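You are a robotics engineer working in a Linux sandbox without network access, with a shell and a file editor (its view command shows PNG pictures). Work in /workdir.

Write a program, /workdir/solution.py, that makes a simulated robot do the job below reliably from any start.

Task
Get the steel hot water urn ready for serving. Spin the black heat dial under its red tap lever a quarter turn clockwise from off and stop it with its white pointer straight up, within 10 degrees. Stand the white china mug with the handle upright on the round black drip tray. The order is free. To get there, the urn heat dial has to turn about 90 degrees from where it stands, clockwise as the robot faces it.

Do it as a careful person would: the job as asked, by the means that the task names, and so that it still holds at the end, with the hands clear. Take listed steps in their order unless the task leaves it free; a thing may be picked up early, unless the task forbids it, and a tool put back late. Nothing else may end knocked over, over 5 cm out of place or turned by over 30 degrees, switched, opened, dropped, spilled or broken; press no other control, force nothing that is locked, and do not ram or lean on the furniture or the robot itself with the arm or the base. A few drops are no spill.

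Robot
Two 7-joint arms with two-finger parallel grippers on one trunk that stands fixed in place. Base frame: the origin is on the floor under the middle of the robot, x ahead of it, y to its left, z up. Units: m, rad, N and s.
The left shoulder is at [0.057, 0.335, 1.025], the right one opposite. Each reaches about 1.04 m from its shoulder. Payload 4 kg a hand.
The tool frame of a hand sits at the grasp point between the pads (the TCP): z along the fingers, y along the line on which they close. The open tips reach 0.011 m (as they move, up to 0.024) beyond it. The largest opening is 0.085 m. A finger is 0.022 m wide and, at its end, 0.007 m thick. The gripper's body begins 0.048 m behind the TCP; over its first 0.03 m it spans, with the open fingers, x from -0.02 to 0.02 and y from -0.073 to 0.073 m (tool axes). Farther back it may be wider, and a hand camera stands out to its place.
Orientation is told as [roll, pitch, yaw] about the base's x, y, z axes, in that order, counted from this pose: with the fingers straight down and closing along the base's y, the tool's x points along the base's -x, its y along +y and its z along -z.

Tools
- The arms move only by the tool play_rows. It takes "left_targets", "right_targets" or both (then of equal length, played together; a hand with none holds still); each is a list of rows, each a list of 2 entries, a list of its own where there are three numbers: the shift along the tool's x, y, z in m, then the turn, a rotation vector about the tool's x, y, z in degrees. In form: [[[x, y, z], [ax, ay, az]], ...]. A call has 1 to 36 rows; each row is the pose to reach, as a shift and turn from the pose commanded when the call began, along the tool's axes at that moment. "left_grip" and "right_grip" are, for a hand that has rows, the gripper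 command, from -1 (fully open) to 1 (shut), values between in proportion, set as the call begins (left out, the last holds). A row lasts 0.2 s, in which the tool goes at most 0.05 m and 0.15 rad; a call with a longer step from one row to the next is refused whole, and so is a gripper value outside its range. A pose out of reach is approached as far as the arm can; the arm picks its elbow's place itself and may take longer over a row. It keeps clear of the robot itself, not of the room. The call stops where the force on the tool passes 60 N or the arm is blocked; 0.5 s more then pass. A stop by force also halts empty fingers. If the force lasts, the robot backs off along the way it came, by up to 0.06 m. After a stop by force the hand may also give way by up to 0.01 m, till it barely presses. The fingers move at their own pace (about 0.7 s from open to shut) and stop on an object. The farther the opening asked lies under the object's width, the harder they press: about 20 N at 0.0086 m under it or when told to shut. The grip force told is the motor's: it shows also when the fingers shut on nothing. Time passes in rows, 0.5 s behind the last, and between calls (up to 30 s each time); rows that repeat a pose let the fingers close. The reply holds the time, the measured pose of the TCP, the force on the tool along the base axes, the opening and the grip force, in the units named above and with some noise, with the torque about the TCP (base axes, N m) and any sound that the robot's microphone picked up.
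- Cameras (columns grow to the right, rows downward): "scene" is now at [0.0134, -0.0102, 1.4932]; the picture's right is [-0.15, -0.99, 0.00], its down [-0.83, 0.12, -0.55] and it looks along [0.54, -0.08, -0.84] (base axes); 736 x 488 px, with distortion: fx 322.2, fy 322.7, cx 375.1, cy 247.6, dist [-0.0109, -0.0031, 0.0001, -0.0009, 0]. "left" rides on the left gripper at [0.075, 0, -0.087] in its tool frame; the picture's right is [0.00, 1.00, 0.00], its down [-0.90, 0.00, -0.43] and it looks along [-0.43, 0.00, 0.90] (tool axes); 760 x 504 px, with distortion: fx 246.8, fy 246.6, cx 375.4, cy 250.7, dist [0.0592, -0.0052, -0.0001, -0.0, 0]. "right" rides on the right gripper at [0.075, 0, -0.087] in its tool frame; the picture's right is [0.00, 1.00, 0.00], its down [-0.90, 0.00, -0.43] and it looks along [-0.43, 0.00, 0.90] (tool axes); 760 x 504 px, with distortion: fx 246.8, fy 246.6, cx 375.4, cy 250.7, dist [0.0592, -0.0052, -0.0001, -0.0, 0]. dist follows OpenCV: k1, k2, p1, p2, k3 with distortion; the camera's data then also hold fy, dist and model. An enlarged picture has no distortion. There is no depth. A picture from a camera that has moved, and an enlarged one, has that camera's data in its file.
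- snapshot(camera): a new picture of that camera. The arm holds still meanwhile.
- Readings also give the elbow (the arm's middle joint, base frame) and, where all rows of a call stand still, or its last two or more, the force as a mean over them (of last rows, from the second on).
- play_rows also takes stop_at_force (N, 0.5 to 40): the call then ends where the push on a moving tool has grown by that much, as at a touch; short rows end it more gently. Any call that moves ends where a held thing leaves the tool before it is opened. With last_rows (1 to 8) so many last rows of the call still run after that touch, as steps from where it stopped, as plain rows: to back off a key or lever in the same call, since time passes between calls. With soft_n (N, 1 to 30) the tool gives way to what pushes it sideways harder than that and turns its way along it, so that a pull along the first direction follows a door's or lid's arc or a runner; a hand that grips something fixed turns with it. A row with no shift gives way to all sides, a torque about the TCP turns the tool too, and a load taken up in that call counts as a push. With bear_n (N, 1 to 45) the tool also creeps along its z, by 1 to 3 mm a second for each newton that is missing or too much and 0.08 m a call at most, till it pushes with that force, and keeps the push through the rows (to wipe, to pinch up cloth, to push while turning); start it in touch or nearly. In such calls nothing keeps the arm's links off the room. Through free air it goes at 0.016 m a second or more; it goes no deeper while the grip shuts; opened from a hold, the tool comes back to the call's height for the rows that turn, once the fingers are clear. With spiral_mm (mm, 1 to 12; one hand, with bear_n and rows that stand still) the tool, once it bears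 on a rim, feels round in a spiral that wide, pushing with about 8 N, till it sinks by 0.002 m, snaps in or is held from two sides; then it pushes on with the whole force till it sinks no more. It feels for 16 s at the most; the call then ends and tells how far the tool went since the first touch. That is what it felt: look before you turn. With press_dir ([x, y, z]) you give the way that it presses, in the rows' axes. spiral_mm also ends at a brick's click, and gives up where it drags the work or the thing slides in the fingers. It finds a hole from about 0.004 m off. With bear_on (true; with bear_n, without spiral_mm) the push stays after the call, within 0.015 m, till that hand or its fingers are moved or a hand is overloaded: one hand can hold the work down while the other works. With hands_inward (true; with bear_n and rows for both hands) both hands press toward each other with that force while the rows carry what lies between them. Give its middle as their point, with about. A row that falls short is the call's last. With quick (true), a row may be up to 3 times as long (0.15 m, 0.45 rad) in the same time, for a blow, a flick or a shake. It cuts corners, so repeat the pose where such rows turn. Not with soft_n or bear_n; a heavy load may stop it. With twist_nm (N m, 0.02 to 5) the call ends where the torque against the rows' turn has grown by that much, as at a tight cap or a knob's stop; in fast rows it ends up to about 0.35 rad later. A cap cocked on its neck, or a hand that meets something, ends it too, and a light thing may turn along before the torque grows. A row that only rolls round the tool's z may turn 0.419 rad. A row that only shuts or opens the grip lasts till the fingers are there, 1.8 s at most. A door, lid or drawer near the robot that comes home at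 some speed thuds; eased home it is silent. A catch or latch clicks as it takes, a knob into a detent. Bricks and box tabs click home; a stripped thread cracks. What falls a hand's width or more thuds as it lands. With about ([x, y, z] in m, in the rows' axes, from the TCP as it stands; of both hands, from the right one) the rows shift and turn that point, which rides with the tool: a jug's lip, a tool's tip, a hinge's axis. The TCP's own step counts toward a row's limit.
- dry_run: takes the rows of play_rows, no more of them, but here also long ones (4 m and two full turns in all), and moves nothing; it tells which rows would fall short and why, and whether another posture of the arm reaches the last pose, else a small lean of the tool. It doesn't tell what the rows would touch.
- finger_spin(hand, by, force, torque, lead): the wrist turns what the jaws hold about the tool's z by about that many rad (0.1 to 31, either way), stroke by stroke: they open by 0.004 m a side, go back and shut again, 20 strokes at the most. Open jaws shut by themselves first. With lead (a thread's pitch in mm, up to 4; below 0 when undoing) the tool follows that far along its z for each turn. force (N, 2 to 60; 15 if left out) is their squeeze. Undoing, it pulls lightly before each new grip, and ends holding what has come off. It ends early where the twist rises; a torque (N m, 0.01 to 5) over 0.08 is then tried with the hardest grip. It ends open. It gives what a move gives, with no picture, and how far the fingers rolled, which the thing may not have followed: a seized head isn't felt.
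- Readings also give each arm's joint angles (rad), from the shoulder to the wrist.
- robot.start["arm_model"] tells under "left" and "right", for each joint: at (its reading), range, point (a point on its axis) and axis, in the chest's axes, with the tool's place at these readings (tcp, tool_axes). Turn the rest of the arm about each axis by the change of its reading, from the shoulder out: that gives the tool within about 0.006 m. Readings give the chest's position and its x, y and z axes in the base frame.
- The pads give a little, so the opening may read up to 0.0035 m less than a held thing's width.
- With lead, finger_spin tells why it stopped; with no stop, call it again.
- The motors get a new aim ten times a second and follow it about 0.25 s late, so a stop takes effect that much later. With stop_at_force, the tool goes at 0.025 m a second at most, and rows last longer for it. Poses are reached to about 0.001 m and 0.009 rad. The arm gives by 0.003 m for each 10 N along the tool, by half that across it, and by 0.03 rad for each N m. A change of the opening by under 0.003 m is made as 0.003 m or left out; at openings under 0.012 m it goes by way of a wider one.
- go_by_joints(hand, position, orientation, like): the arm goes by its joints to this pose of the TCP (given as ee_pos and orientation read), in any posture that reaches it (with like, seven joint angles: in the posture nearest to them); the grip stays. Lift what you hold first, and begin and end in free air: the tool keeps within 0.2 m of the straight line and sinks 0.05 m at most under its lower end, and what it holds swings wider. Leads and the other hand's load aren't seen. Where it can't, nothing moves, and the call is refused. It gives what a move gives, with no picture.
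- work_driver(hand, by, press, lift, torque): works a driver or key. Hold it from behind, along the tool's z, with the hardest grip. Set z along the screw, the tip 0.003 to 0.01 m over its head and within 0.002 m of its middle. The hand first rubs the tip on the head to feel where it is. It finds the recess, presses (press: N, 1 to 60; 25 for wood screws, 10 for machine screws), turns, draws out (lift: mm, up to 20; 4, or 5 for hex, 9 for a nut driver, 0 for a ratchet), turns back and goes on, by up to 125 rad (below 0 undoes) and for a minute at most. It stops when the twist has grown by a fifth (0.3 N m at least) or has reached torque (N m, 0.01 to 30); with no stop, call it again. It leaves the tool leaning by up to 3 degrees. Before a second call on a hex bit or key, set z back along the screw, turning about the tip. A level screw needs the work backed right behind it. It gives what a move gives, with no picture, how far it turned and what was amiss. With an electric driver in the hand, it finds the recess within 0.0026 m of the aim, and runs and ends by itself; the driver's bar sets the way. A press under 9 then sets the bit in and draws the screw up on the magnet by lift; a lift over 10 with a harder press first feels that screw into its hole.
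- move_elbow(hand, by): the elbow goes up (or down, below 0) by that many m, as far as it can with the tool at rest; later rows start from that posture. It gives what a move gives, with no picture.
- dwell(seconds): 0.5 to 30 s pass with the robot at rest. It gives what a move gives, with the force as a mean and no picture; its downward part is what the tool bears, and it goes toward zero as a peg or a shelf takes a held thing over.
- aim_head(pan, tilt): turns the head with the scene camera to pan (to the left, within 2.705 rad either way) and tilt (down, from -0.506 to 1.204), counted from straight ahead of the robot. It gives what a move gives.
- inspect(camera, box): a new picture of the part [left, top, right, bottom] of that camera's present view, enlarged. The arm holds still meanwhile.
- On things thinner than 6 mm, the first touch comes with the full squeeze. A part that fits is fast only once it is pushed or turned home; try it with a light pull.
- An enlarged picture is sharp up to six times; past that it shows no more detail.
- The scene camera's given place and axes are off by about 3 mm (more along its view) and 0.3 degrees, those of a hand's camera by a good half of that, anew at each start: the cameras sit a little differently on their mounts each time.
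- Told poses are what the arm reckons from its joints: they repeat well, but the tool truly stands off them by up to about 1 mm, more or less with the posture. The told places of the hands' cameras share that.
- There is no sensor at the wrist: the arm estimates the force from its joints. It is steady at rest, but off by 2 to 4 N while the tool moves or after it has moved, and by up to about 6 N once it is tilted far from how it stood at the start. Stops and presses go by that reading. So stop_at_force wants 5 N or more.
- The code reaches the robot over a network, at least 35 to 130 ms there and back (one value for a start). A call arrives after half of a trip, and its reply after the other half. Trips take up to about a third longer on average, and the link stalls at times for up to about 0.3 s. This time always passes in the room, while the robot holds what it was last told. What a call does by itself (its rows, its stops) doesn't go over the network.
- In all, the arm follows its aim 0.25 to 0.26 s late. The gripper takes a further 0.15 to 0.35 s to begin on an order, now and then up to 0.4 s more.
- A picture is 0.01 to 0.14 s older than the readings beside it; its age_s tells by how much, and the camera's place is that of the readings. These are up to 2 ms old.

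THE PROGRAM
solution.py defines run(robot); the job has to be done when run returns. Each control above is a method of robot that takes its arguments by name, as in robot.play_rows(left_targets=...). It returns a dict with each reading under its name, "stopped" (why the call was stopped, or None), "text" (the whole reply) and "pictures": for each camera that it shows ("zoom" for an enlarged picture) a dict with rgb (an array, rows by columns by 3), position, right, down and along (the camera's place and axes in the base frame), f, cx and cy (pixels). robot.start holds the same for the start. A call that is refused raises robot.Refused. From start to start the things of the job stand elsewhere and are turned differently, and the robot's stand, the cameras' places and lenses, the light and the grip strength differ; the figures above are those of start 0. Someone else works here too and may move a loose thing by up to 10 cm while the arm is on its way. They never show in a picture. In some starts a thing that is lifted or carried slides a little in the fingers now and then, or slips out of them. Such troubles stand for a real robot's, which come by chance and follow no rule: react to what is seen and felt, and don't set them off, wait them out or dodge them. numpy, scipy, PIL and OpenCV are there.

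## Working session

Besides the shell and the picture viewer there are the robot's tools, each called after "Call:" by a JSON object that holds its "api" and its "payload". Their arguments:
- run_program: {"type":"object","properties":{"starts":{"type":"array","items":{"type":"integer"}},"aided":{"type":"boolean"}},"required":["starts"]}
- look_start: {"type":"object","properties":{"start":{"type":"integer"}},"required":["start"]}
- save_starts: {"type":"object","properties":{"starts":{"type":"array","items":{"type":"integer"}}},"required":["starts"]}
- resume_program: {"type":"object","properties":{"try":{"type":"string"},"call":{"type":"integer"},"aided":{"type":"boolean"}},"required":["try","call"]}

Start 0 reads:
clock: 0.0
left_ee_pos: [0.5201, 0.3035, 0.9715]
left_orientation: [0.0, -0.002, -0.001]
left_ft_force: [0.0, 0.0, 0.0]
left_torque: [0.0, 0.0, 0.0]
left_width: 0.0853
left_finger_force: 0.1
left_joint angles: [-0.503, 0.588, -0.911, 1.543, 0.482, 1.246, 2.662]
left_elbow: [0.257, 0.447, 1.378]
right_ee_pos: [0.5196, -0.1599, 0.9526]
right_orientation: [0.001, -0.002, 0.004]
right_ft_force: [0.0, 0.0, 0.0]
right_torque: [0.0, 0.0, 0.0]
right_width: 0.0853
right_finger_force: 0.1
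right_joint angles: [-0.066, 0.607, -0.698, 1.478, 0.405, 1.201, 2.456]
right_elbow: [0.2959, -0.3522, 1.373]
chest position: [0.0, -0.0, 1.0248]
chest axes: [[1.0, 0.0002, 0.0], [-0.0002, 1.0, 0.0], [0.0, 0.0, 1.0]]
head pan, tilt: [-0.147, 0.991]
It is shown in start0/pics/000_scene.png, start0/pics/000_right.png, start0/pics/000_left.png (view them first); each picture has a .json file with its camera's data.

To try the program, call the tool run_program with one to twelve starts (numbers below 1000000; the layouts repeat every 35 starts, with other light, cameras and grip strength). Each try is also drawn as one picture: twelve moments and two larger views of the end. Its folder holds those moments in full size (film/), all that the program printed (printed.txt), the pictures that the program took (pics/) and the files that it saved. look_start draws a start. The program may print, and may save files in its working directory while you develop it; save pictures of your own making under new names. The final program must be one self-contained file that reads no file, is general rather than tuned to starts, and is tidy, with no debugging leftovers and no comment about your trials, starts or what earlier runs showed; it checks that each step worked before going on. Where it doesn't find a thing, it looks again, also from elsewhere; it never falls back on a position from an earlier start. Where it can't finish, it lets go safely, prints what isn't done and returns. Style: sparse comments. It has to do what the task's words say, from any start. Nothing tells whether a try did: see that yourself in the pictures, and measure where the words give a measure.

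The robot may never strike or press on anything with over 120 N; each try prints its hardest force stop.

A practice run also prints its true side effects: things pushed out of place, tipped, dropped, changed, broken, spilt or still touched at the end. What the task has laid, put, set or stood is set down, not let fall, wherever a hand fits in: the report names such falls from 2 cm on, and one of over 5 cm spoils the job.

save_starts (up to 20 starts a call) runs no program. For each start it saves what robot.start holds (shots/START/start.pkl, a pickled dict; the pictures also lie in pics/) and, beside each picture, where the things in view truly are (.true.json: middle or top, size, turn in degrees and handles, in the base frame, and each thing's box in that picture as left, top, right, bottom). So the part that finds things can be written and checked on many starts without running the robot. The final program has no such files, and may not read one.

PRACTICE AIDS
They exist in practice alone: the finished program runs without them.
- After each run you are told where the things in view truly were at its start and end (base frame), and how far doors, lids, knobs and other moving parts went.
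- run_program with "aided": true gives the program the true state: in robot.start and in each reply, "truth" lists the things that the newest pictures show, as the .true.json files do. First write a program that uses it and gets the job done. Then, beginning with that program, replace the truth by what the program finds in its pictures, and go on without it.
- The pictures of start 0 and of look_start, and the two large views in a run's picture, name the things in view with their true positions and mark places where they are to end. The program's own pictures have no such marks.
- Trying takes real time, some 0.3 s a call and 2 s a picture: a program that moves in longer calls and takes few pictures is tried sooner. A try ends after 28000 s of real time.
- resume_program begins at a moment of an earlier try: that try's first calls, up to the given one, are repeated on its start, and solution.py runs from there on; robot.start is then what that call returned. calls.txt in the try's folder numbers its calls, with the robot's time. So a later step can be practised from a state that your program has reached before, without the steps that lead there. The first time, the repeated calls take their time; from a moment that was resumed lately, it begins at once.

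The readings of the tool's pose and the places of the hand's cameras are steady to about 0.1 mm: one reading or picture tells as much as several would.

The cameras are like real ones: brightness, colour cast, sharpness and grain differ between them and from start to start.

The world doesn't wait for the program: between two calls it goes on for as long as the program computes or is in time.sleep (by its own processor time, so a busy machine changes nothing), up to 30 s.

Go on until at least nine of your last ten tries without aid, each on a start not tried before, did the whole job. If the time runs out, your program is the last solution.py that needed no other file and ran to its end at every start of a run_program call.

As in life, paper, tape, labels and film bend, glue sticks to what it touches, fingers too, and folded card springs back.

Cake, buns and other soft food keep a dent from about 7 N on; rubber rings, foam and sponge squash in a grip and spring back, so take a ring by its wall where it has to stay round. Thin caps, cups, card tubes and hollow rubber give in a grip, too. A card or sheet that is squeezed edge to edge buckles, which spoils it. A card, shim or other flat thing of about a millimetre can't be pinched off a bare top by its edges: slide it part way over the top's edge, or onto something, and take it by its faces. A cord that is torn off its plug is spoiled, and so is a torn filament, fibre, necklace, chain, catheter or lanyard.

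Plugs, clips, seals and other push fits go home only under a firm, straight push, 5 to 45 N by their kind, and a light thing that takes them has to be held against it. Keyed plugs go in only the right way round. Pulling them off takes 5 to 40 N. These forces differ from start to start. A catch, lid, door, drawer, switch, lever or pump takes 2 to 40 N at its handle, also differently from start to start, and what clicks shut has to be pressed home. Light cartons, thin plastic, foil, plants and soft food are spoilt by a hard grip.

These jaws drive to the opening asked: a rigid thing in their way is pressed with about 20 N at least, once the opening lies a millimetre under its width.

```bash
cd /workdir; ls -R . | head -50; cat start0/pics/*.json; nproc; free -g; python -c "import cv2, scipy, numpy; print(cv2.__version__, scipy.__version__, numpy.__version__)"
```

```text
.:
pics
start0

./pics:

./start0:
pics

./start0/pics:
000_left.json
000_left.png
000_right.json
000_right.png
000_scene.json
000_scene.png
{"position": [0.4452, 0.3037, 1.0587], "right": [0.0013, 1.0, -0.0007], "down": [0.902, -0.0008, 0.4317], "along": [0.4317, -0.0012, -0.902], "f": 246.8, "cx": 375.4, "cy": 250.7, "fy": 246.6, "dist": [0.0592, -0.0052, -0.0001, -0.0, 0], "model": "radial", "age_s": 0.124}{"position": [0.4446, -0.1599, 1.0391], "right": [-0.0044, 1.0, 0.0008], "down": [0.9018, 0.0036, 0.4322], "along": [0.4321, 0.0027, -0.9018], "f": 246.8, "cx": 375.4, "cy": 250.7, "fy": 246.6, "dist": [0.0592, -0.0052, -0.0001, -0.0, 0], "model": "radial", "age_s": 0.113}{"position": [0.0134, -0.0102, 1.4932], "right": [-0.1458, -0.9893, 0.0], "down": [-0.828, 0.122, -0.5473], "along": [0.5415, -0.0798, -0.8369], "f": 322.2, "cx": 375.1, "cy": 247.6, "fy": 322.7, "dist": [-0.0109, -0.0031, 0.0001,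 -0.0009, 0], "model": "radial", "age_s": 0.115}2
               total        used        free      shared  buff/cache   available
Mem:               3           0           3           0           0           3
Swap:              0           0           0
4.12.0 1.16.1 2.3.5
```

View /workdir/start0/pics/000_scene.png

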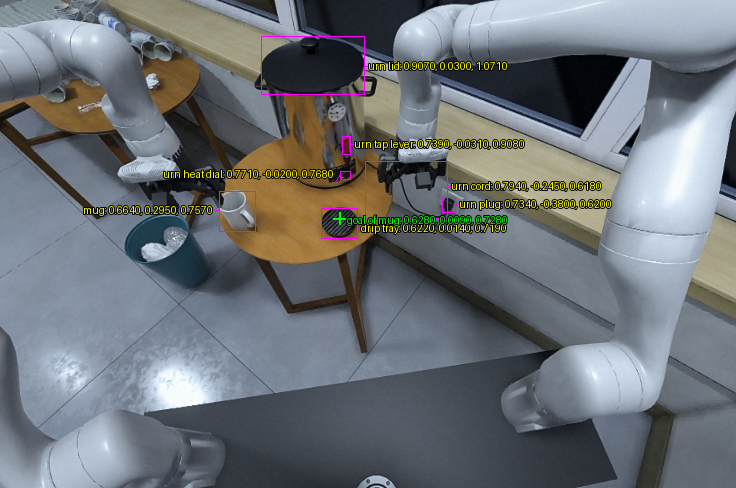

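View /workdir/start0/pics/000_right.png

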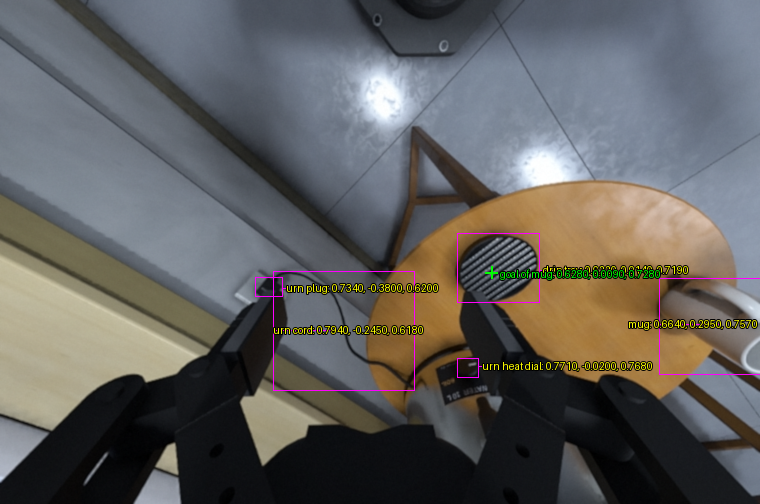

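View /workdir/start0/pics/000_left.png

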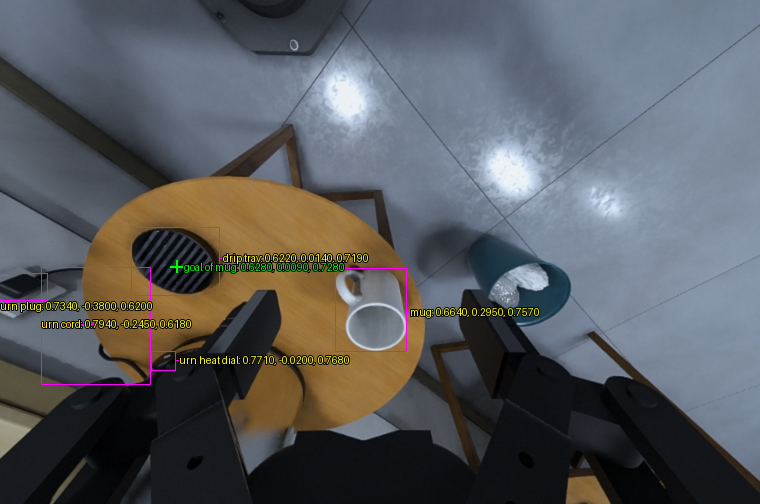

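Call:
{"api": "save_starts", "payload": {"starts": [0,1,2,3,4,5,6,7,8,9,10,11,12,13,14,15,16,17,18,19]}}

```text
shots/0: start.pkl, pics/000_scene.true.json, pics/000_right.true.json, pics/000_left.true.json
shots/1: start.pkl, pics/000_scene.true.json, pics/000_right.true.json, pics/000_left.true.json
shots/2: start.pkl, pics/000_scene.true.json, pics/000_right.true.json, pics/000_left.true.json
shots/3: start.pkl, pics/000_scene.true.json, pics/000_right.true.json, pics/000_left.true.json
shots/4: start.pkl, pics/000_scene.true.json, pics/000_right.true.json, pics/000_left.true.json
shots/5: start.pkl, pics/000_scene.true.json, pics/000_right.true.json, pics/000_left.true.json
shots/6: start.pkl, pics/000_scene.true.json, pics/000_right.true.json, pics/000_left.true.json
shots/7: start.pkl, pics/000_scene.true.json, pics/000_right.true.json, pics/000_left.true.json
shots/8: start.pkl, pics/000_scene.true.json, pics/000_right.true.json, pics/000_left.true.json
shots/9: start.pkl, pics/000_scene.true.json, pics/000_right.true.json, pics/000_left.true.json
shots/10: start.pkl, pics/000_scene.true.json, pics/000_right.true.json, pics/000_left.true.json
shots/11: start.pkl, pics/000_scene.true.json, pics/000_right.true.json, pics/000_left.true.json
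shots/12: start.pkl, pics/000_scene.true.json, pics/000_right.true.json, pics/000_left.true.json
shots/13: start.pkl, pics/000_scene.true.json, pics/000_right.true.json, pics/000_left.true.json
shots/14: start.pkl, pics/000_scene.true.json, pics/000_right.true.json, pics/000_left.true.json
shots/15: start.pkl, pics/000_scene.true.json, pics/000_right.true.json, pics/000_left.true.json
shots/16: start.pkl, pics/000_scene.true.json, pics/000_right.true.json, pics/000_left.true.json
shots/17: start.pkl, pics/000_scene.true.json, pics/000_right.true.json, pics/000_left.true.json
shots/18: start.pkl, pics/000_scene.true.json, pics/000_right.true.json, pics/000_left.true.json
shots/19: start.pkl, pics/000_scene.true.json, pics/000_right.true.json, pics/000_left.true.json
```

```bash
cd /workdir; ls shots/0 shots/0/pics; cat shots/0/pics/000_scene.true.json; echo; python -c "
import pickle
d=pickle.load(open('shots/0/start.pkl','rb'))
for k,v in d.items():
    if k=='pictures':
        for c,p in v.items(): print(c,{a:(b if a!='rgb' else b.shape) for a,b in p.items()})
    else: print(k,':',v)
"
```

```text
shots/0:
pics
start.pkl

shots/0/pics:
000_left.json
000_left.png
000_left.true.json
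000_right.json
000_right.png
000_right.true.json
000_scene.json
000_scene.png
000_scene.true.json
{"time_s": 0.0, "things": [{"name": "urn heat dial", "centre": [0.771, -0.02, 0.768], "handles": [[0.768, -0.021, 0.768]], "moves": "turns", "axis": [0.94, 0.34, 0.0], "pivot": [0.78, -0.016, 0.768], "now": 0.0, "shut_open": [0.0, 180.0], "box": [340, 171, 350, 179]}, {"name": "mug", "centre": [0.664, 0.295, 0.757], "size": [0.116, 0.078, 0.095], "yaw": -137.0, "tilt": 0, "foot_top_z": [0.71, 0.805], "handles": [[0.625, 0.259, 0.765]], "box": [219, 191, 255, 231]}, {"name": "urn drip grid", "top": [0.628, 0.009, 0.728], "size": [0.072, 0.072], "yaw": 160.0}, {"name": "urn tap lever", "centre": [0.739, -0.031, 0.908], "handles": [[0.739, -0.031, 0.92]], "moves": "turns", "axis": [0.34, -0.94, 0.0], "pivot": [0.739, -0.031, 0.882], "now": 0.0, "shut_open": [0.0, 60.0], "box": [342, 136, 350, 154]}, {"name": "drip tray", "centre": [0.622, 0.014, 0.719], "size": [0.108, 0.105, 0.019], "yaw": -135.0, "tilt": 0, "foot_top_z": [0.71, 0.729], "box": [321, 208, 357, 238]}, {"name": "urn cord", "centre": [0.794, -0.245, 0.618], "corners": [[0.724, -0.375, 0.576], [0.854, -0.094, 0.74], [0.854, -0.094, 0.74], [0.724, -0.375, 0.576]], "top_z": 0.74, "box": [365, 161, 447, 218]}, {"name": "urn lid", "centre": [0.907, 0.03, 1.071], "size": [0.274, 0.274, 0.074], "yaw": -70.0, "tilt": 0, "foot_top_z": [1.034, 1.108], "handles": [[0.907, 0.03, 1.1]], "box": [261, 36, 364, 94]}, {"name": "urn plug", "centre": [0.734, -0.38, 0.62], "size": [0.036, 0.04, 0.043], "yaw": -135.0, "tilt": 90, "foot_top_z": [0.6, 0.64], "box": [442, 197, 455, 212]}]}
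stopped : None
text : clock: 0.0
left_ee_pos: [0.5201, 0.3035, 0.9715]
left_orientation: [0.0, -0.002, -0.001]
left_ft_force: [0.0, 0.0, 0.0]
left_torque: [0.0, 0.0, 0.0]
left_width: 0.0853
left_finger_force: 0.1
left_joint angles: [-0.503, 0.588, -0.911, 1.543, 0.482, 1.246, 2.662]
left_elbow: [0.257, 0.447, 1.378]
right_ee_pos: [0.5196, -0.1599, 0.9526]
right_orientation: [0.001, -0.002, 0.004]
right_ft_force: [0.0, 0.0, 0.0]
right_torque: [0.0, 0.0, 0.0]
right_width: 0.0853
right_finger_force: 0.1
right_joint angles: [-0.066, 0.607, -0.698, 1.478, 0.405, 1.201, 2.456]
right_elbow: [0.2959, -0.3522, 1.373]
chest position: [0.0, -0.0, 1.0248]
chest axes: [[1.0, 0.0002, 0.0], [-0.0002, 1.0, 0.0], [0.0, 0.0, 1.0]]
head pan, tilt: [-0.147, 0.991]
clock : 0.0
left_ee_pos : [0.5201, 0.3035, 0.9715]
left_orientation : [0.0, -0.002, -0.001]
left_ft_force : [0.0, 0.0, 0.0]
left_torque : [0.0, 0.0, 0.0]
left_width : 0.0853
left_finger_force : 0.1
left_joint angles : [-0.503, 0.588, -0.911, 1.543, 0.482, 1.246, 2.662]
left_elbow : [0.257, 0.447, 1.378]
right_ee_pos : [0.5196, -0.1599, 0.9526]
right_orientation : [0.001, -0.002, 0.004]
right_ft_force : [0.0, 0.0, 0.0]
right_torque : [0.0, 0.0, 0.0]
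right_width : 0.0853
right_finger_force : 0.1
right_joint angles : [-0.066, 0.607, -0.698, 1.478, 0.405, 1.201, 2.456]
right_elbow : [0.2959, -0.3522, 1.373]
chest position : [0.0, -0.0, 1.0248]
chest axes : [[1.0, 0.0002, 0.0], [-0.0002, 1.0, 0.0], [0.0, 0.0, 1.0]]
head pan, tilt : [-0.147, 0.991]
scene {'position': array([ 0.0134, -0.0102,  1.4932]), 'right': array([-0.1458, -0.9893,  0.    ]), 'down': array([-0.828 ,  0.122 , -0.5473]), 'along': array([ 0.5415, -0.0798, -0.8369]), 'f': 322.2, 'cx': 375.1, 'cy': 247.6, 'fy': 322.7, 'dist': array([-0.0109, -0.0031,  0.0001, -0.0009,  0.    ]), 'model': 'radial', 'age_s': 0.115, 'rgb': (488, 736, 3)}
right {'position': array([ 0.4446, -0.1599,  1.0391]), 'right': array([-4.4e-03,  1.0e+00,  8.0e-04]), 'down': array([0.9018, 0.0036, 0.4322]), 'along': array([ 0.4321,  0.0027, -0.9018]), 'f': 246.8, 'cx': 375.4, 'cy': 250.7, 'fy': 246.6, 'dist': array([ 0.0592, -0.0052, -0.0001, -0.    ,  0.    ]), 'model': 'radial', 'age_s': 0.113, 'rgb': (504, 760, 3)}
left {'position': array([0.4452, 0.3037, 1.0587]), 'right': array([ 1.3e-03,  1.0e+00, -7.0e-04]), 'down': array([ 9.020e-01, -8.000e-04,  4.317e-01]), 'along': array([ 0.4317, -0.0012, -0.902 ]), 'f': 246.8, 'cx': 375.4, 'cy': 250.7, 'fy': 246.6, 'dist': array([ 0.0592, -0.0052, -0.0001, -0.    ,  0.    ]), 'model': 'radial', 'age_s': 0.124, 'rgb': (504, 760, 3)}
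arm_model : {'left': {'at': [-0.50283, 0.588, -0.91089, 1.54305, 0.48101, 1.24704, 2.6618], 'range': [[-3.05433, 3.05433], [-2.19911, 2.19911], [-3.05433, 3.05433], [0.03491, 2.53073], [-3.05433, 3.05433], [-2.04204, 2.04204], [-3.05433, 3.05433]], 'point': [[0.06, 0.33, -0.1284], [0.0574, 0.3347, 0.0], [0.1566, 0.3965, 0.175], [0.2571, 0.4473, 0.3529], [0.4305, 0.3504, 0.2897], [0.5195, 0.3038, 0.2561], [0.5197, 0.3036, 0.0886]], 'axis': [[0.0, 0.0, -1.0], [-0.4819, 0.8762, 0.0], [0.486, 0.2673, 0.8321], [0.2806, 0.8539, -0.4382], [0.8408, -0.4389, -0.3168], [0.4629, 0.8864, 0.0007], [0.0016, -0.0001, -1.0]], 'slides': [False, False, False, False, False, False, False], 'tcp': [0.5199, 0.3036, -0.0534], 'tool_axes': [[-1.0, 0.0015, -0.0016], [0.0015, 1.0, -0.0001], [0.0016, -0.0001, -1.0]]}, 'right': {'at': [-0.06615, 0.60772, -0.69848, 1.4776, 0.40439, 1.20131, 2.45585], 'range': [[-3.05433, 3.05433], [-2.19911, 2.19911], [-3.05433, 3.05433], [0.03491, 2.53073], [-3.05433, 3.05433], [-2.04204, 2.04204], [-3.05433, 3.05433]], 'point': [[0.06, -0.33, -0.1284], [0.0596, -0.3354, 0.0], [0.1791, -0.3497, 0.1727], [0.2959, -0.3525, 0.3478], [0.4429, -0.2236, 0.2753], [0.5191, -0.1605, 0.2373], [0.5193, -0.1602, 0.0698]], 'axis': [[0.0, 0.0, 1.0], [0.0661, 0.9978, 0.0], [-0.5697, 0.0377, -0.821], [-0.4762, 0.799, 0.3672], [-0.7199, -0.594, 0.359], [-0.6365, 0.7713, -0.0001], [-0.0018, -0.0013, 1.0]], 'slides': [False, False, False, False, False, False, False], 'tcp': [0.5195, -0.16, -0.0722], 'tool_axes': [[-1.0, -0.0041, -0.0018], [-0.0041, 1.0, 0.0013], [0.0018, 0.0013, -1.0]]}}
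```

```bash
cd /workdir; cat > summ.py <<'E'
import json,pickle,sys,glob,os,numpy as np
for s in sorted(int(x) for x in os.listdir('shots')):
    d=pickle.load(open(f'shots/{s}/start.pkl','rb'))
    T={}
    for c in ('scene','left','right'):
        for t in json.load(open(f'shots/{s}/pics/000_{c}.true.json'))['things']: T.setdefault(t['name'],t)
    g=lambda n,k: T.get(n,{}).get(k)
    print(s,'dial',g('urn heat dial','centre'),g('urn heat dial','axis'),g('urn heat dial','now'),'lever',g('urn tap lever','centre'),'lid',g('urn lid','centre'),g('urn lid','size'))
    print('    mug',g('mug','centre'),g('mug','size'),g('mug','yaw'),g('mug','tilt'),g('mug','foot_top_z'),'tray',g('drip tray','centre'),g('drip tray','size'),g('urn drip grid','top'))
    print('    L',d['left_ee_pos'],'R',d['right_ee_pos'],d['head pan, tilt'],d['chest position'],[n for n in T if n not in('urn heat dial','mug','urn drip grid','urn tap lever','drip tray','urn cord','urn lid','urn plug')])
E
python summ.py
python -c "
from PIL import Image
for k in range(0,20,4):
    im=Image.new('RGB',(736*2,488*2))
    for i in range(4):
        im.paste(Image.open(f'shots/{k+i}/pics/000_scene.png'),((i%2)*736,(i//2)*488))
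    im.save(f'pics/m{k}.png')
"
```

```text
0 dial [0.771, -0.02, 0.768] [0.94, 0.34, 0.0] 0.0 lever [0.739, -0.031, 0.908] lid [0.907, 0.03, 1.071] [0.274, 0.274, 0.074]
    mug [0.664, 0.295, 0.757] [0.116, 0.078, 0.095] -137.0 0 [0.71, 0.805] tray [0.622, 0.014, 0.719] [0.108, 0.105, 0.019] [0.628, 0.009, 0.728]
    L [0.5201, 0.3035, 0.9715] R [0.5196, -0.1599, 0.9526] [-0.147, 0.991] [0.0, -0.0, 1.0248] []
1 dial [0.431, -0.559, 0.768] [0.91, -0.42, 0.0] 0.0 lever [0.4, -0.545, 0.908] lid [0.562, -0.62, 1.071] [0.274, 0.274, 0.074]
    mug [0.549, -0.255, 0.757] [0.116, 0.078, 0.095] 40.0 0 [0.71, 0.805] tray [0.35, -0.43, 0.719] [0.108, 0.105, 0.019] [0.35, -0.438, 0.728]
    L [0.3751, -0.0243, 0.9527] R [0.3786, -0.4653, 0.9894] [-0.452, 0.749] [-0.0002, -0.0001, 1.0248] ['hot water urn']
2 dial [0.771, -0.02, 0.768] [0.94, 0.34, 0.0] 0.0 lever [0.739, -0.031, 0.908] lid [0.907, 0.03, 1.071] [0.274, 0.274, 0.074]
    mug [0.629, 0.26, 0.757] [0.116, 0.078, 0.095] 22.0 0 [0.71, 0.805] tray [0.622, 0.014, 0.719] [0.108, 0.105, 0.019] [0.628, 0.008, 0.728]
    L [0.5079, 0.1932, 1.0095] R [0.5188, -0.1624, 1.0348] [0.229, 0.873] [-0.0001, 0.0001, 1.0248] []
3 dial [0.771, -0.02, 0.768] [0.94, 0.34, 0.0] 0.0 lever [0.739, -0.031, 0.908] lid [0.907, 0.03, 1.071] [0.274, 0.274, 0.074]
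    mug [0.699, 0.258, 0.757] [0.116, 0.078, 0.095] -115.0 0 [0.71, 0.805] tray [0.622, 0.014, 0.719] [0.108, 0.105, 0.019] [0.628, 0.009, 0.728]
    L [0.5704, 0.2597, 0.9557] R [0.5272, -0.132, 0.9505] [0.522, 0.806] [-0.0001, -0.0001, 1.0248] ['hot water urn']
4 dial [0.735, -0.055, 0.768] [0.94, 0.34, 0.0] 0.0 lever [0.704, -0.066, 0.908] lid [0.871, -0.005, 1.071] [0.274, 0.274, 0.074]
    mug [0.603, 0.169, 0.757] [0.116, 0.078, 0.095] 84.0 0 [0.71, 0.805] tray [0.587, -0.021, 0.719] [0.108, 0.105, 0.019] [0.593, -0.027, 0.728]
    L [0.4876, 0.241, 1.0098] R [0.5126, -0.1826, 1.0293] [0.368, 1.056] [-0.0001, 0.0001, 1.0247] []
5 dial [0.735, -0.126, 0.768] [0.94, 0.34, 0.0] 0.0 lever [0.704, -0.137, 0.908] lid [0.871, -0.076, 1.071] [0.274, 0.274, 0.074]
    mug [0.616, 0.178, 0.757] [0.116, 0.078, 0.095] 137.0 0 [0.71, 0.805] tray [0.587, -0.092, 0.719] [0.108, 0.105, 0.019] [0.593, -0.097, 0.728]
    L [0.5274, 0.1297, 0.9812] R [0.4831, -0.2487, 1.0249] [0.332, 1.075] [-0.0001, -0.0001, 1.0249] ['hot water urn']
6 dial [0.771, -0.09, 0.768] [0.94, 0.34, 0.0] 0.0 lever [0.739, -0.102, 0.908] lid [0.907, -0.041, 1.071] [0.274, 0.274, 0.074]
    mug [0.655, 0.136, 0.757] [0.116, 0.078, 0.095] 48.0 0 [0.71, 0.805] tray [0.622, -0.056, 0.719] [0.108, 0.105, 0.019] [0.628, -0.062, 0.728]
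    L [0.5141, 0.1769, 1.0045] R [0.534, -0.249, 0.9565] [0.337, 1.098] [0.0001, 0.0001, 1.0248] []
7 dial [0.735, -0.055, 0.768] [0.94, 0.34, 0.0] 0.0 lever [0.704, -0.066, 0.908] lid [0.871, -0.005, 1.071] [0.274, 0.274, 0.074]
    mug [0.605, 0.173, 0.757] [0.116, 0.078, 0.095] 12.0 0 [0.71, 0.805] tray [0.587, -0.021, 0.719] [0.108, 0.105, 0.019] [0.593, -0.027, 0.728]
    L [0.5562, 0.2839, 0.9538] R [0.4753, -0.2646, 1.0145] [0.044, 1.056] [-0.0, 0.0001, 1.0249] []
8 dial [0.7, -0.09, 0.768] [0.94, 0.34, 0.0] 0.0 lever [0.669, -0.102, 0.908] lid [0.836, -0.041, 1.071] [0.274, 0.274, 0.074]
    mug [0.544, 0.162, 0.757] [0.116, 0.078, 0.095] 34.0 0 [0.71, 0.805] tray [0.552, -0.056, 0.719] [0.108, 0.105, 0.019] [0.557, -0.062, 0.728]
    L [0.521, 0.1581, 0.9491] R [0.4904, -0.234, 0.9953] [0.405, 1.051] [-0.0002, -0.0, 1.0248] ['hot water urn']
9 dial [0.735, -0.055, 0.768] [0.94, 0.34, 0.0] 0.0 lever [0.704, -0.066, 0.908] lid [0.871, -0.005, 1.071] [0.274, 0.274, 0.074]
    mug [0.571, 0.167, 0.757] [0.116, 0.078, 0.095] -24.0 0 [0.71, 0.805] tray [0.587, -0.021, 0.719] [0.108, 0.105, 0.019] [0.593, -0.027, 0.728]
    L [0.5185, 0.1629, 0.9608] R [0.5121, -0.1819, 1.0128] [0.258, 0.862] [0.0001, -0.0001, 1.0248] ['hot water urn']
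10 dial [0.806, -0.126, 0.768] [0.94, 0.34, 0.0] 0.0 lever [0.775, -0.137, 0.908] lid None None
    mug [0.761, 0.218, 0.757] [0.116, 0.078, 0.095] 112.0 0 [0.71, 0.805] tray [0.658, -0.092, 0.719] [0.108, 0.105, 0.019] [0.663, -0.097, 0.728]
    L [0.4992, 0.2149, 0.9775] R [0.5685, -0.3335, 0.9409] [-0.07, 0.775] [-0.0, 0.0, 1.0247] []
11 dial [0.735, -0.126, 0.768] [0.94, 0.34, 0.0] 0.0 lever [0.704, -0.137, 0.908] lid None None
    mug [0.552, 0.1, 0.757] [0.116, 0.078, 0.095] -131.0 0 [0.71, 0.805] tray [0.587, -0.092, 0.719] [0.108, 0.105, 0.019] [0.593, -0.097, 0.728]
    L [0.5084, 0.1925, 0.9933] R [0.5194, -0.3554, 0.9843] [0.208, 0.785] [-0.0, 0.0001, 1.025] []
12 dial [0.735, -0.055, 0.768] [0.94, 0.34, 0.0] 0.0 lever [0.704, -0.067, 0.908] lid [0.871, -0.006, 1.071] [0.274, 0.274, 0.074]
    mug [0.705, 0.302, 0.757] [0.116, 0.078, 0.095] 133.0 0 [0.71, 0.805] tray [0.587, -0.021, 0.719] [0.108, 0.105, 0.019] [0.593, -0.027, 0.728]
    L [0.5499, 0.3024, 0.9341] R [0.5244, -0.1442, 0.9942] [0.099, 0.887] [-0.0, -0.0, 1.0249] ['hot water urn']
13 dial [0.771, -0.161, 0.768] [0.94, 0.34, 0.0] 0.0 lever [0.739, -0.172, 0.908] lid [0.907, -0.112, 1.071] [0.274, 0.274, 0.074]
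    mug [0.688, 0.149, 0.757] [0.116, 0.078, 0.095] 40.0 0 [0.71, 0.805] tray [0.622, -0.127, 0.719] [0.108, 0.105, 0.019] [0.628, -0.133, 0.728]
    L [0.5115, 0.1839, 1.0331] R [0.5448, -0.3107, 0.9702] [0.274, 0.831] [-0.0, -0.0002, 1.0248] []
14 dial [0.735, -0.055, 0.768] [0.94, 0.34, 0.0] 0.0 lever [0.704, -0.066, 0.908] lid [0.871, -0.005, 1.071] [0.274, 0.274, 0.074]
    mug [0.677, 0.231, 0.757] [0.116, 0.078, 0.095] -135.0 0 [0.71, 0.805] tray [0.587, -0.021, 0.719] [0.108, 0.105, 0.019] [0.593, -0.027, 0.728]
    L [0.5744, 0.2507, 0.9358] R [0.4813, -0.2525, 0.9998] [0.4, 0.967] [0.0001, 0.0001, 1.025] ['hot water urn']
15 dial [0.735, -0.055, 0.768] [0.94, 0.34, 0.0] 0.0 lever [0.704, -0.066, 0.908] lid [0.871, -0.005, 1.071] [0.274, 0.274, 0.074]
    mug [0.605, 0.212, 0.757] [0.116, 0.078, 0.095] 98.0 0 [0.71, 0.805] tray [0.587, -0.021, 0.719] [0.108, 0.105, 0.019] [0.593, -0.027, 0.728]
    L [0.5015, 0.2091, 1.0387] R [0.4945, -0.2254, 1.0329] [0.187, 0.728] [0.0, -0.0001, 1.0247] ['thermometer needle']
16 dial [0.771, -0.161, 0.768] [0.94, 0.34, 0.0] 0.0 lever [0.739, -0.172, 0.908] lid [0.907, -0.112, 1.071] [0.274, 0.274, 0.074]
    mug [0.636, 0.141, 0.757] [0.116, 0.078, 0.095] -169.0 0 [0.71, 0.805] tray [0.622, -0.127, 0.719] [0.108, 0.105, 0.019] [0.628, -0.133, 0.728]
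    L [0.5196, 0.1595, 1.0165] R [0.533, -0.3304, 1.0098] [-0.222, 1.018] [0.0, 0.0001, 1.0248] []
17 dial [0.806, -0.055, 0.768] [0.94, 0.34, 0.0] 0.0 lever [0.775, -0.066, 0.908] lid None None
    mug [0.626, 0.16, 0.757] [0.116, 0.078, 0.095] 122.0 0 [0.71, 0.805] tray [0.658, -0.021, 0.719] [0.108, 0.105, 0.019] [0.663, -0.027, 0.728]
    L [0.5716, 0.2571, 0.9363] R [0.4937, -0.2268, 0.9883] [0.438, 1.012] [0.0, 0.0, 1.0248] []
18 dial [0.771, -0.02, 0.768] [0.94, 0.34, 0.0] 0.0 lever [0.739, -0.031, 0.908] lid None None
    mug [0.739, 0.328, 0.757] [0.116, 0.078, 0.095] -129.0 0 [0.71, 0.805] tray [0.622, 0.014, 0.719] [0.108, 0.105, 0.019] [0.628, 0.009, 0.728]
    L [0.5297, 0.3346, 0.9633] R [0.5062, -0.1982, 1.0224] [0.335, 0.67] [-0.0001, 0.0, 1.0247] []
19 dial [0.771, -0.02, 0.768] [0.94, 0.34, 0.0] 0.0 lever [0.739, -0.031, 0.908] lid [0.907, 0.03, 1.071] [0.274, 0.274, 0.074]
    mug [0.628, 0.184, 0.757] [0.116, 0.078, 0.095] -129.0 0 [0.71, 0.805] tray [0.622, 0.014, 0.719] [0.108, 0.105, 0.019] [0.628, 0.009, 0.728]
    L [0.5097, 0.1873, 0.9691] R [0.5113, -0.1845, 1.0097] [0.393, 0.782] [0.0, -0.0, 1.025] []
```

View /workdir/pics/m0.png

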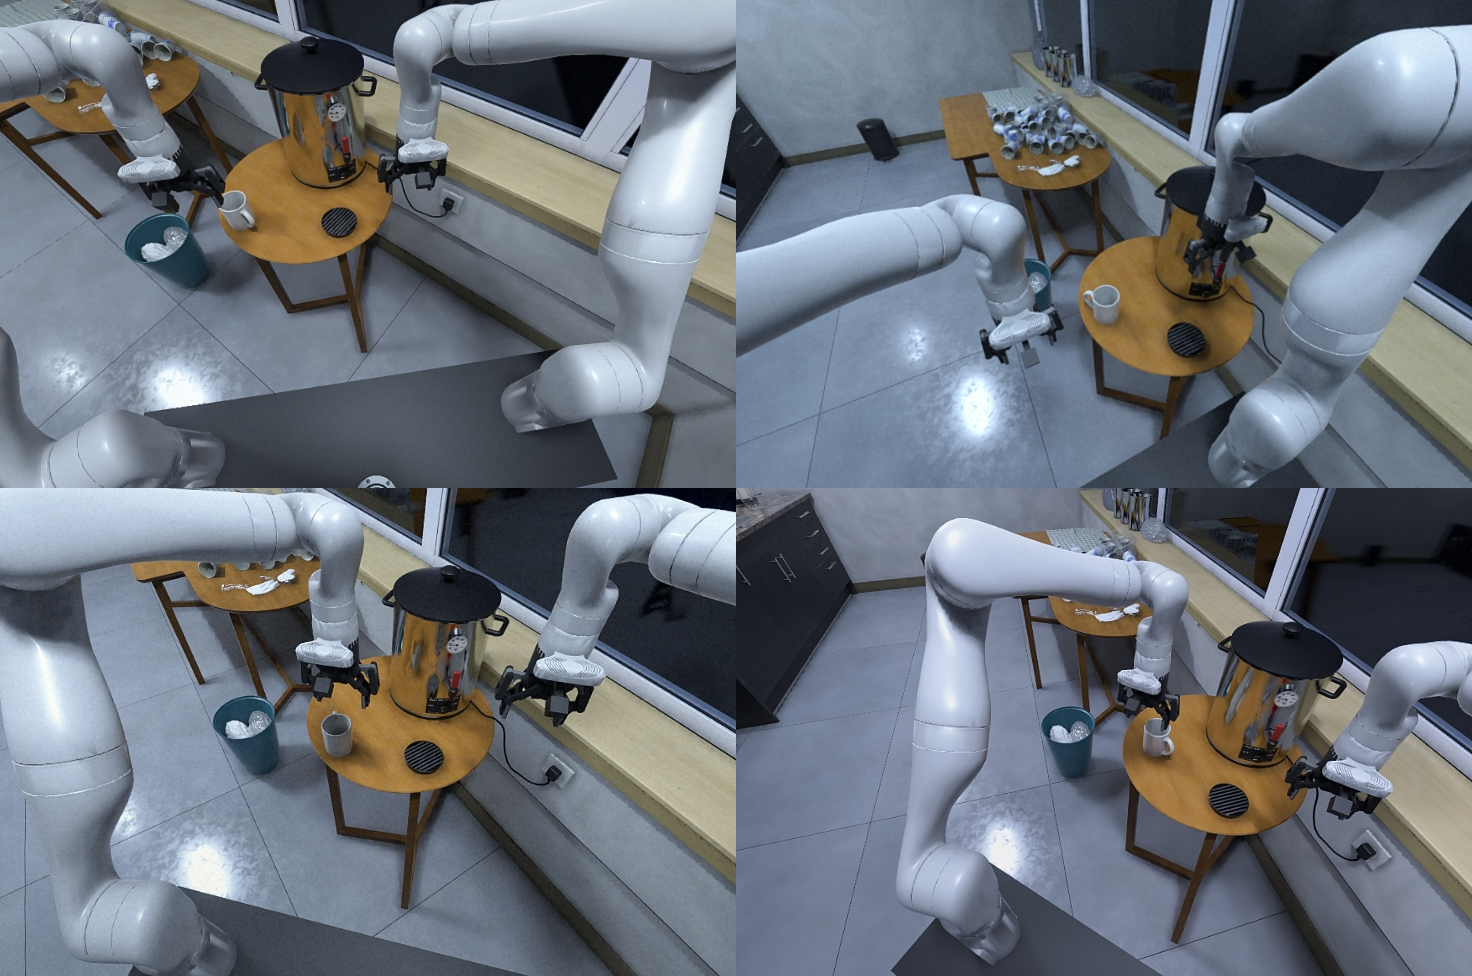

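View /workdir/pics/m4.png

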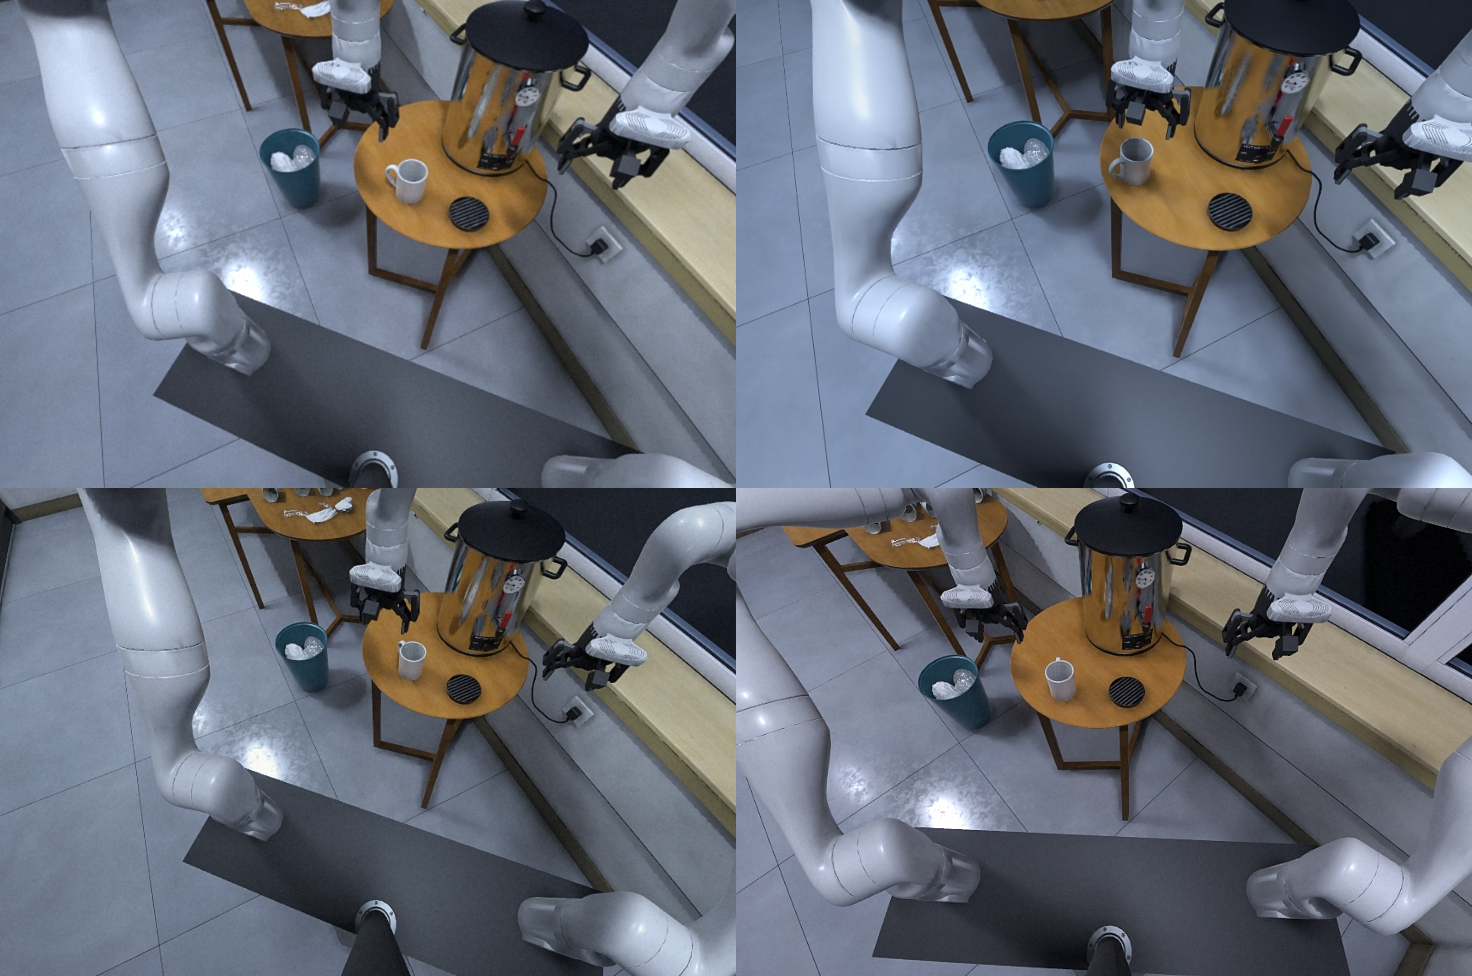

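Call:
{"api": "save_starts", "payload": {"starts": [20,21,22,23,24,25,26,27,28,29,30,31,32,33,34,35,36,71]}}

```text
shots/20: start.pkl, pics/000_scene.true.json, pics/000_right.true.json, pics/000_left.true.json
shots/21: start.pkl, pics/000_scene.true.json, pics/000_right.true.json, pics/000_left.true.json
shots/22: start.pkl, pics/000_scene.true.json, pics/000_right.true.json, pics/000_left.true.json
shots/23: start.pkl, pics/000_scene.true.json, pics/000_right.true.json, pics/000_left.true.json
shots/24: start.pkl, pics/000_scene.true.json, pics/000_right.true.json, pics/000_left.true.json
shots/25: start.pkl, pics/000_scene.true.json, pics/000_right.true.json, pics/000_left.true.json
shots/26: start.pkl, pics/000_scene.true.json, pics/000_right.true.json, pics/000_left.true.json
shots/27: start.pkl, pics/000_scene.true.json, pics/000_right.true.json, pics/000_left.true.json
shots/28: start.pkl, pics/000_scene.true.json, pics/000_right.true.json, pics/000_left.true.json
shots/29: start.pkl, pics/000_scene.true.json, pics/000_right.true.json, pics/000_left.true.json
shots/30: start.pkl, pics/000_scene.true.json, pics/000_right.true.json, pics/000_left.true.json
shots/31: start.pkl, pics/000_scene.true.json, pics/000_right.true.json, pics/000_left.true.json
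shots/32: start.pkl, pics/000_scene.true.json, pics/000_right.true.json, pics/000_left.true.json
shots/33: start.pkl, pics/000_scene.true.json, pics/000_right.true.json, pics/000_left.true.json
shots/34: start.pkl, pics/000_scene.true.json, pics/000_right.true.json, pics/000_left.true.json
shots/35: start.pkl, pics/000_scene.true.json, pics/000_right.true.json, pics/000_left.true.json
shots/36: start.pkl, pics/000_scene.true.json, pics/000_right.true.json, pics/000_left.true.json
shots/71: start.pkl, pics/000_scene.true.json, pics/000_right.true.json, pics/000_left.true.json
```

```bash
cd /workdir; python summ.py | tail -54; grep -h -o '{"name": "hot water urn"[^}]*}' shots/*/pics/*.true.json | head -3;  grep -h -o '{"name": "thermo[^}]*}' shots/*/pics/*.true.json | head -3
```

```text
20 dial [0.771, -0.09, 0.768] [0.94, 0.34, 0.0] 0.0 lever [0.739, -0.102, 0.908] lid [0.907, -0.041, 1.071] [0.274, 0.274, 0.074]
    mug [0.634, 0.218, 0.757] [0.116, 0.078, 0.095] -150.0 0 [0.71, 0.805] tray [0.622, -0.056, 0.719] [0.108, 0.105, 0.019] [0.628, -0.062, 0.728]
    L [0.5793, 0.2516, 0.9612] R [0.5081, -0.1937, 0.955] [0.002, 1.044] [0.0002, -0.0001, 1.0249] []
21 dial [0.735, -0.055, 0.768] [0.94, 0.34, 0.0] 0.0 lever [0.704, -0.066, 0.908] lid [0.871, -0.005, 1.071] [0.274, 0.274, 0.074]
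    mug [0.573, 0.207, 0.757] [0.116, 0.078, 0.095] 66.0 0 [0.71, 0.805] tray [0.587, -0.021, 0.719] [0.108, 0.105, 0.019] [0.593, -0.027, 0.728]
    L [0.5619, 0.2802, 0.952] R [0.4876, -0.2415, 1.0153] [0.08, 0.827] [0.0001, 0.0, 1.0247] []
22 dial [0.735, -0.055, 0.768] [0.94, 0.34, 0.0] 0.0 lever [0.704, -0.066, 0.908] lid [0.871, -0.005, 1.071] [0.274, 0.274, 0.074]
    mug [0.573, 0.198, 0.757] [0.116, 0.078, 0.095] -3.0 0 [0.71, 0.805] tray [0.587, -0.021, 0.719] [0.108, 0.105, 0.019] [0.593, -0.027, 0.728]
    L [0.5522, 0.2846, 0.9859] R [0.5053, -0.1993, 1.0151] [0.18, 0.864] [-0.0001, 0.0, 1.0247] []
23 dial [0.771, -0.161, 0.768] [0.94, 0.34, 0.0] 0.0 lever [0.739, -0.172, 0.908] lid [0.907, -0.112, 1.071] [0.274, 0.274, 0.074]
    mug [0.616, 0.052, 0.757] [0.116, 0.078, 0.095] 151.0 0 [0.71, 0.805] tray [0.622, -0.127, 0.719] [0.108, 0.105, 0.019] [0.628, -0.133, 0.728]
    L [0.531, 0.1152, 0.9488] R [0.5322, -0.3315, 0.9833] [-0.182, 0.862] [-0.0002, -0.0, 1.0248] []
24 dial [0.735, -0.055, 0.768] [0.94, 0.34, 0.0] 0.0 lever [0.704, -0.066, 0.908] lid [0.871, -0.005, 1.071] [0.274, 0.274, 0.074]
    mug [0.56, 0.163, 0.757] [0.116, 0.078, 0.095] -23.0 0 [0.71, 0.805] tray [0.587, -0.021, 0.719] [0.108, 0.105, 0.019] [0.593, -0.027, 0.728]
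    L [0.5087, 0.1926, 0.9755] R [0.5951, -0.2265, 0.9486] [0.173, 0.934] [-0.0, 0.0, 1.025] ['hot water urn']
25 dial [0.771, -0.09, 0.768] [0.94, 0.34, 0.0] 0.0 lever [0.739, -0.102, 0.908] lid [0.907, -0.041, 1.071] [0.274, 0.274, 0.074]
    mug [0.663, 0.166, 0.757] [0.116, 0.078, 0.095] 83.0 0 [0.71, 0.805] tray [0.622, -0.056, 0.719] [0.108, 0.105, 0.019] [0.628, -0.062, 0.728]
    L [0.5022, 0.2076, 0.9907] R [0.5591, -0.2894, 0.9328] [-0.264, 0.796] [-0.0001, -0.0001, 1.0248] []
26 dial [0.806, -0.126, 0.768] [0.94, 0.34, 0.0] 0.0 lever [0.775, -0.137, 0.908] lid None None
    mug [0.635, 0.116, 0.757] [0.116, 0.078, 0.095] -40.0 0 [0.71, 0.805] tray [0.658, -0.092, 0.719] [0.108, 0.105, 0.019] [0.663, -0.097, 0.728]
    L [0.505, 0.1996, 0.9594] R [0.4993, -0.2145, 1.0121] [-0.199, 0.686] [-0.0001, 0.0, 1.0247] []
27 dial [0.735, -0.126, 0.768] [0.94, 0.34, 0.0] 0.0 lever [0.704, -0.137, 0.908] lid [0.871, -0.076, 1.071] [0.274, 0.274, 0.074]
    mug [0.7, 0.214, 0.757] [0.116, 0.078, 0.095] 161.0 0 [0.71, 0.805] tray [0.587, -0.092, 0.719] [0.108, 0.105, 0.019] [0.593, -0.097, 0.728]
    L [0.5217, 0.1507, 1.0025] R [0.4922, -0.2307, 1.022] [0.201, 0.75] [-0.0, 0.0001, 1.0247] []
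28 dial [0.771, -0.09, 0.768] [0.94, 0.34, 0.0] 0.0 lever [0.739, -0.102, 0.908] lid [0.907, -0.041, 1.071] [0.274, 0.274, 0.074]
    mug [0.732, 0.236, 0.757] [0.116, 0.078, 0.095] -40.0 0 [0.71, 0.805] tray [0.622, -0.056, 0.719] [0.108, 0.105, 0.019] [0.628, -0.062, 0.728]
    L [0.5219, 0.1515, 1.0021] R [0.5044, -0.2887, 0.9641] [0.387, 0.801] [0.0, 0.0, 1.0248] []
29 dial [0.735, -0.126, 0.768] [0.94, 0.34, 0.0] 0.0 lever [0.704, -0.137, 0.908] lid None None
    mug [0.61, 0.094, 0.757] [0.116, 0.078, 0.095] -142.0 0 [0.71, 0.805] tray [0.587, -0.092, 0.719] [0.108, 0.105, 0.019] [0.593, -0.097, 0.728]
    L [0.5075, 0.1944, 0.9718] R [0.4446, -0.3125, 1.0355] [-0.098, 0.829] [0.0, 0.0, 1.0246] ['thermometer needle']
30 dial [0.806, -0.126, 0.768] [0.94, 0.34, 0.0] 0.0 lever [0.775, -0.137, 0.908] lid None None
    mug [0.718, 0.172, 0.757] [0.116, 0.078, 0.095] -175.0 0 [0.71, 0.805] tray [0.658, -0.092, 0.719] [0.108, 0.105, 0.019] [0.663, -0.097, 0.728]
    L [0.4453, 0.1142, 1.0391] R [0.5393, -0.3201, 0.9658] [-0.021, 0.965] [0.0001, -0.0001, 1.0248] []
31 dial [0.771, -0.02, 0.768] [0.94, 0.34, 0.0] 0.0 lever [0.739, -0.031, 0.908] lid [0.907, 0.03, 1.071] [0.274, 0.274, 0.074]
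    mug [0.684, 0.262, 0.757] [0.116, 0.078, 0.095] 64.0 0 [0.71, 0.805] tray [0.622, 0.014, 0.719] [0.108, 0.105, 0.019] [0.628, 0.009, 0.728]
    L [0.5542, 0.2934, 0.9409] R [0.5164, -0.1697, 1.0317] [0.124, 0.719] [-0.0001, -0.0, 1.0248] []
32 dial [0.806, -0.055, 0.768] [0.94, 0.34, 0.0] 0.0 lever [0.775, -0.066, 0.908] lid None None
    mug [0.791, 0.296, 0.757] [0.116, 0.078, 0.095] 139.0 0 [0.71, 0.805] tray [0.658, -0.021, 0.719] [0.108, 0.105, 0.019] [0.663, -0.027, 0.728]
    L [0.5518, 0.2922, 0.9801] R [0.5032, -0.2043, 1.0124] [0.072, 1.018] [0.0, 0.0001, 1.0249] []
33 dial [0.806, -0.055, 0.768] [0.94, 0.34, 0.0] 0.0 lever [0.775, -0.066, 0.908] lid [0.942, -0.005, 1.071] [0.274, 0.274, 0.074]
    mug [0.779, 0.278, 0.757] [0.116, 0.078, 0.095] -77.0 0 [0.71, 0.805] tray [0.658, -0.021, 0.719] [0.108, 0.105, 0.019] [0.663, -0.027, 0.728]
    L [0.5429, 0.3133, 0.9992] R [0.5783, -0.2428, 0.9386] [0.038, 0.866] [0.0001, 0.0, 1.0247] []
34 dial [0.771, -0.09, 0.768] [0.94, 0.34, 0.0] 0.0 lever [0.739, -0.102, 0.908] lid None None
    mug [0.653, 0.181, 0.757] [0.116, 0.078, 0.095] 108.0 0 [0.71, 0.805] tray [0.622, -0.056, 0.719] [0.108, 0.105, 0.019] [0.628, -0.062, 0.728]
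    L [0.501, 0.2098, 1.0392] R [0.474, -0.2665, 1.0173] [0.257, 0.911] [0.0, 0.0001, 1.0248] []
35 dial [0.771, -0.02, 0.768] [0.94, 0.34, 0.0] 0.0 lever [0.739, -0.031, 0.908] lid [0.907, 0.03, 1.071] [0.274, 0.274, 0.074]
    mug [0.664, 0.295, 0.757] [0.116, 0.078, 0.095] -137.0 0 [0.71, 0.805] tray [0.622, 0.014, 0.719] [0.108, 0.105, 0.019] [0.628, 0.009, 0.728]
    L [0.5018, 0.209, 1.0354] R [0.5282, -0.126, 0.98] [0.464, 0.956] [-0.0001, 0.0001, 1.0247] ['thermometer needle']
36 dial [0.431, -0.559, 0.768] [0.91, -0.42, 0.0] 0.0 lever [0.4, -0.545, 0.908] lid [0.562, -0.62, 1.071] [0.274, 0.274, 0.074]
    mug [0.549, -0.255, 0.757] [0.116, 0.078, 0.095] 40.0 0 [0.71, 0.805] tray [0.35, -0.43, 0.719] [0.108, 0.105, 0.019] [0.35, -0.438, 0.728]
    L [0.4529, -0.0811, 1.0394] R [0.3676, -0.4666, 0.9623] [-0.824, 0.866] [0.0, 0.0002, 1.0248] ['thermometer needle', 'hot water urn']
71 dial [0.431, -0.559, 0.768] [0.91, -0.42, 0.0] 0.0 lever [0.4, -0.545, 0.908] lid [0.562, -0.62, 1.071] [0.274, 0.274, 0.074]
    mug [0.549, -0.255, 0.757] [0.116, 0.078, 0.095] 40.0 0 [0.71, 0.805] tray [0.35, -0.43, 0.719] [0.108, 0.105, 0.019] [0.35, -0.438, 0.728]
    L [0.4534, -0.0776, 1.0388] R [0.3574, -0.5157, 1.022] [-0.51, 0.878] [0.0001, -0.0001, 1.0248] ['thermometer needle', 'hot water urn']
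{"name": "hot water urn", "centre": [0.536, -0.608, 0.877], "size": [0.324, 0.326, 0.335], "yaw": -115.0, "tilt": 0, "foot_top_z": [0.71, 1.045], "box": [-35, 244, 86, 441]}
{"name": "hot water urn", "centre": [0.536, -0.608, 0.877], "size": [0.324, 0.326, 0.335], "yaw": -115.0, "tilt": 0, "foot_top_z": [0.71, 1.045], "box": [-40, 220, 364, 526]}
{"name": "hot water urn", "centre": [0.536, -0.608, 0.877], "size": [0.324, 0.326, 0.335], "yaw": -115.0, "tilt": 0, "foot_top_z": [0.71, 1.045], "box": [418, 182, 537, 302]}
{"name": "thermometer needle", "centre": [0.736, -0.046, 0.986], "moves": "turns", "axis": [0.94, 0.34, 0.0], "pivot": [0.739, -0.054, 0.985], "now": -80.0, "shut_open": [-120.0, 120.0]}
{"name": "thermometer needle", "centre": [0.736, -0.046, 0.986], "moves": "turns", "axis": [0.94, 0.34, 0.0], "pivot": [0.739, -0.054, 0.985], "now": -80.0, "shut_open": [-120.0, 120.0], "box": [563, 486, 574, 490]}
{"name": "thermometer needle", "centre": [0.736, -0.046, 0.986], "moves": "turns", "axis": [0.94, 0.34, 0.0], "pivot": [0.739, -0.054, 0.985], "now": -80.0, "shut_open": [-120.0, 120.0]}
```

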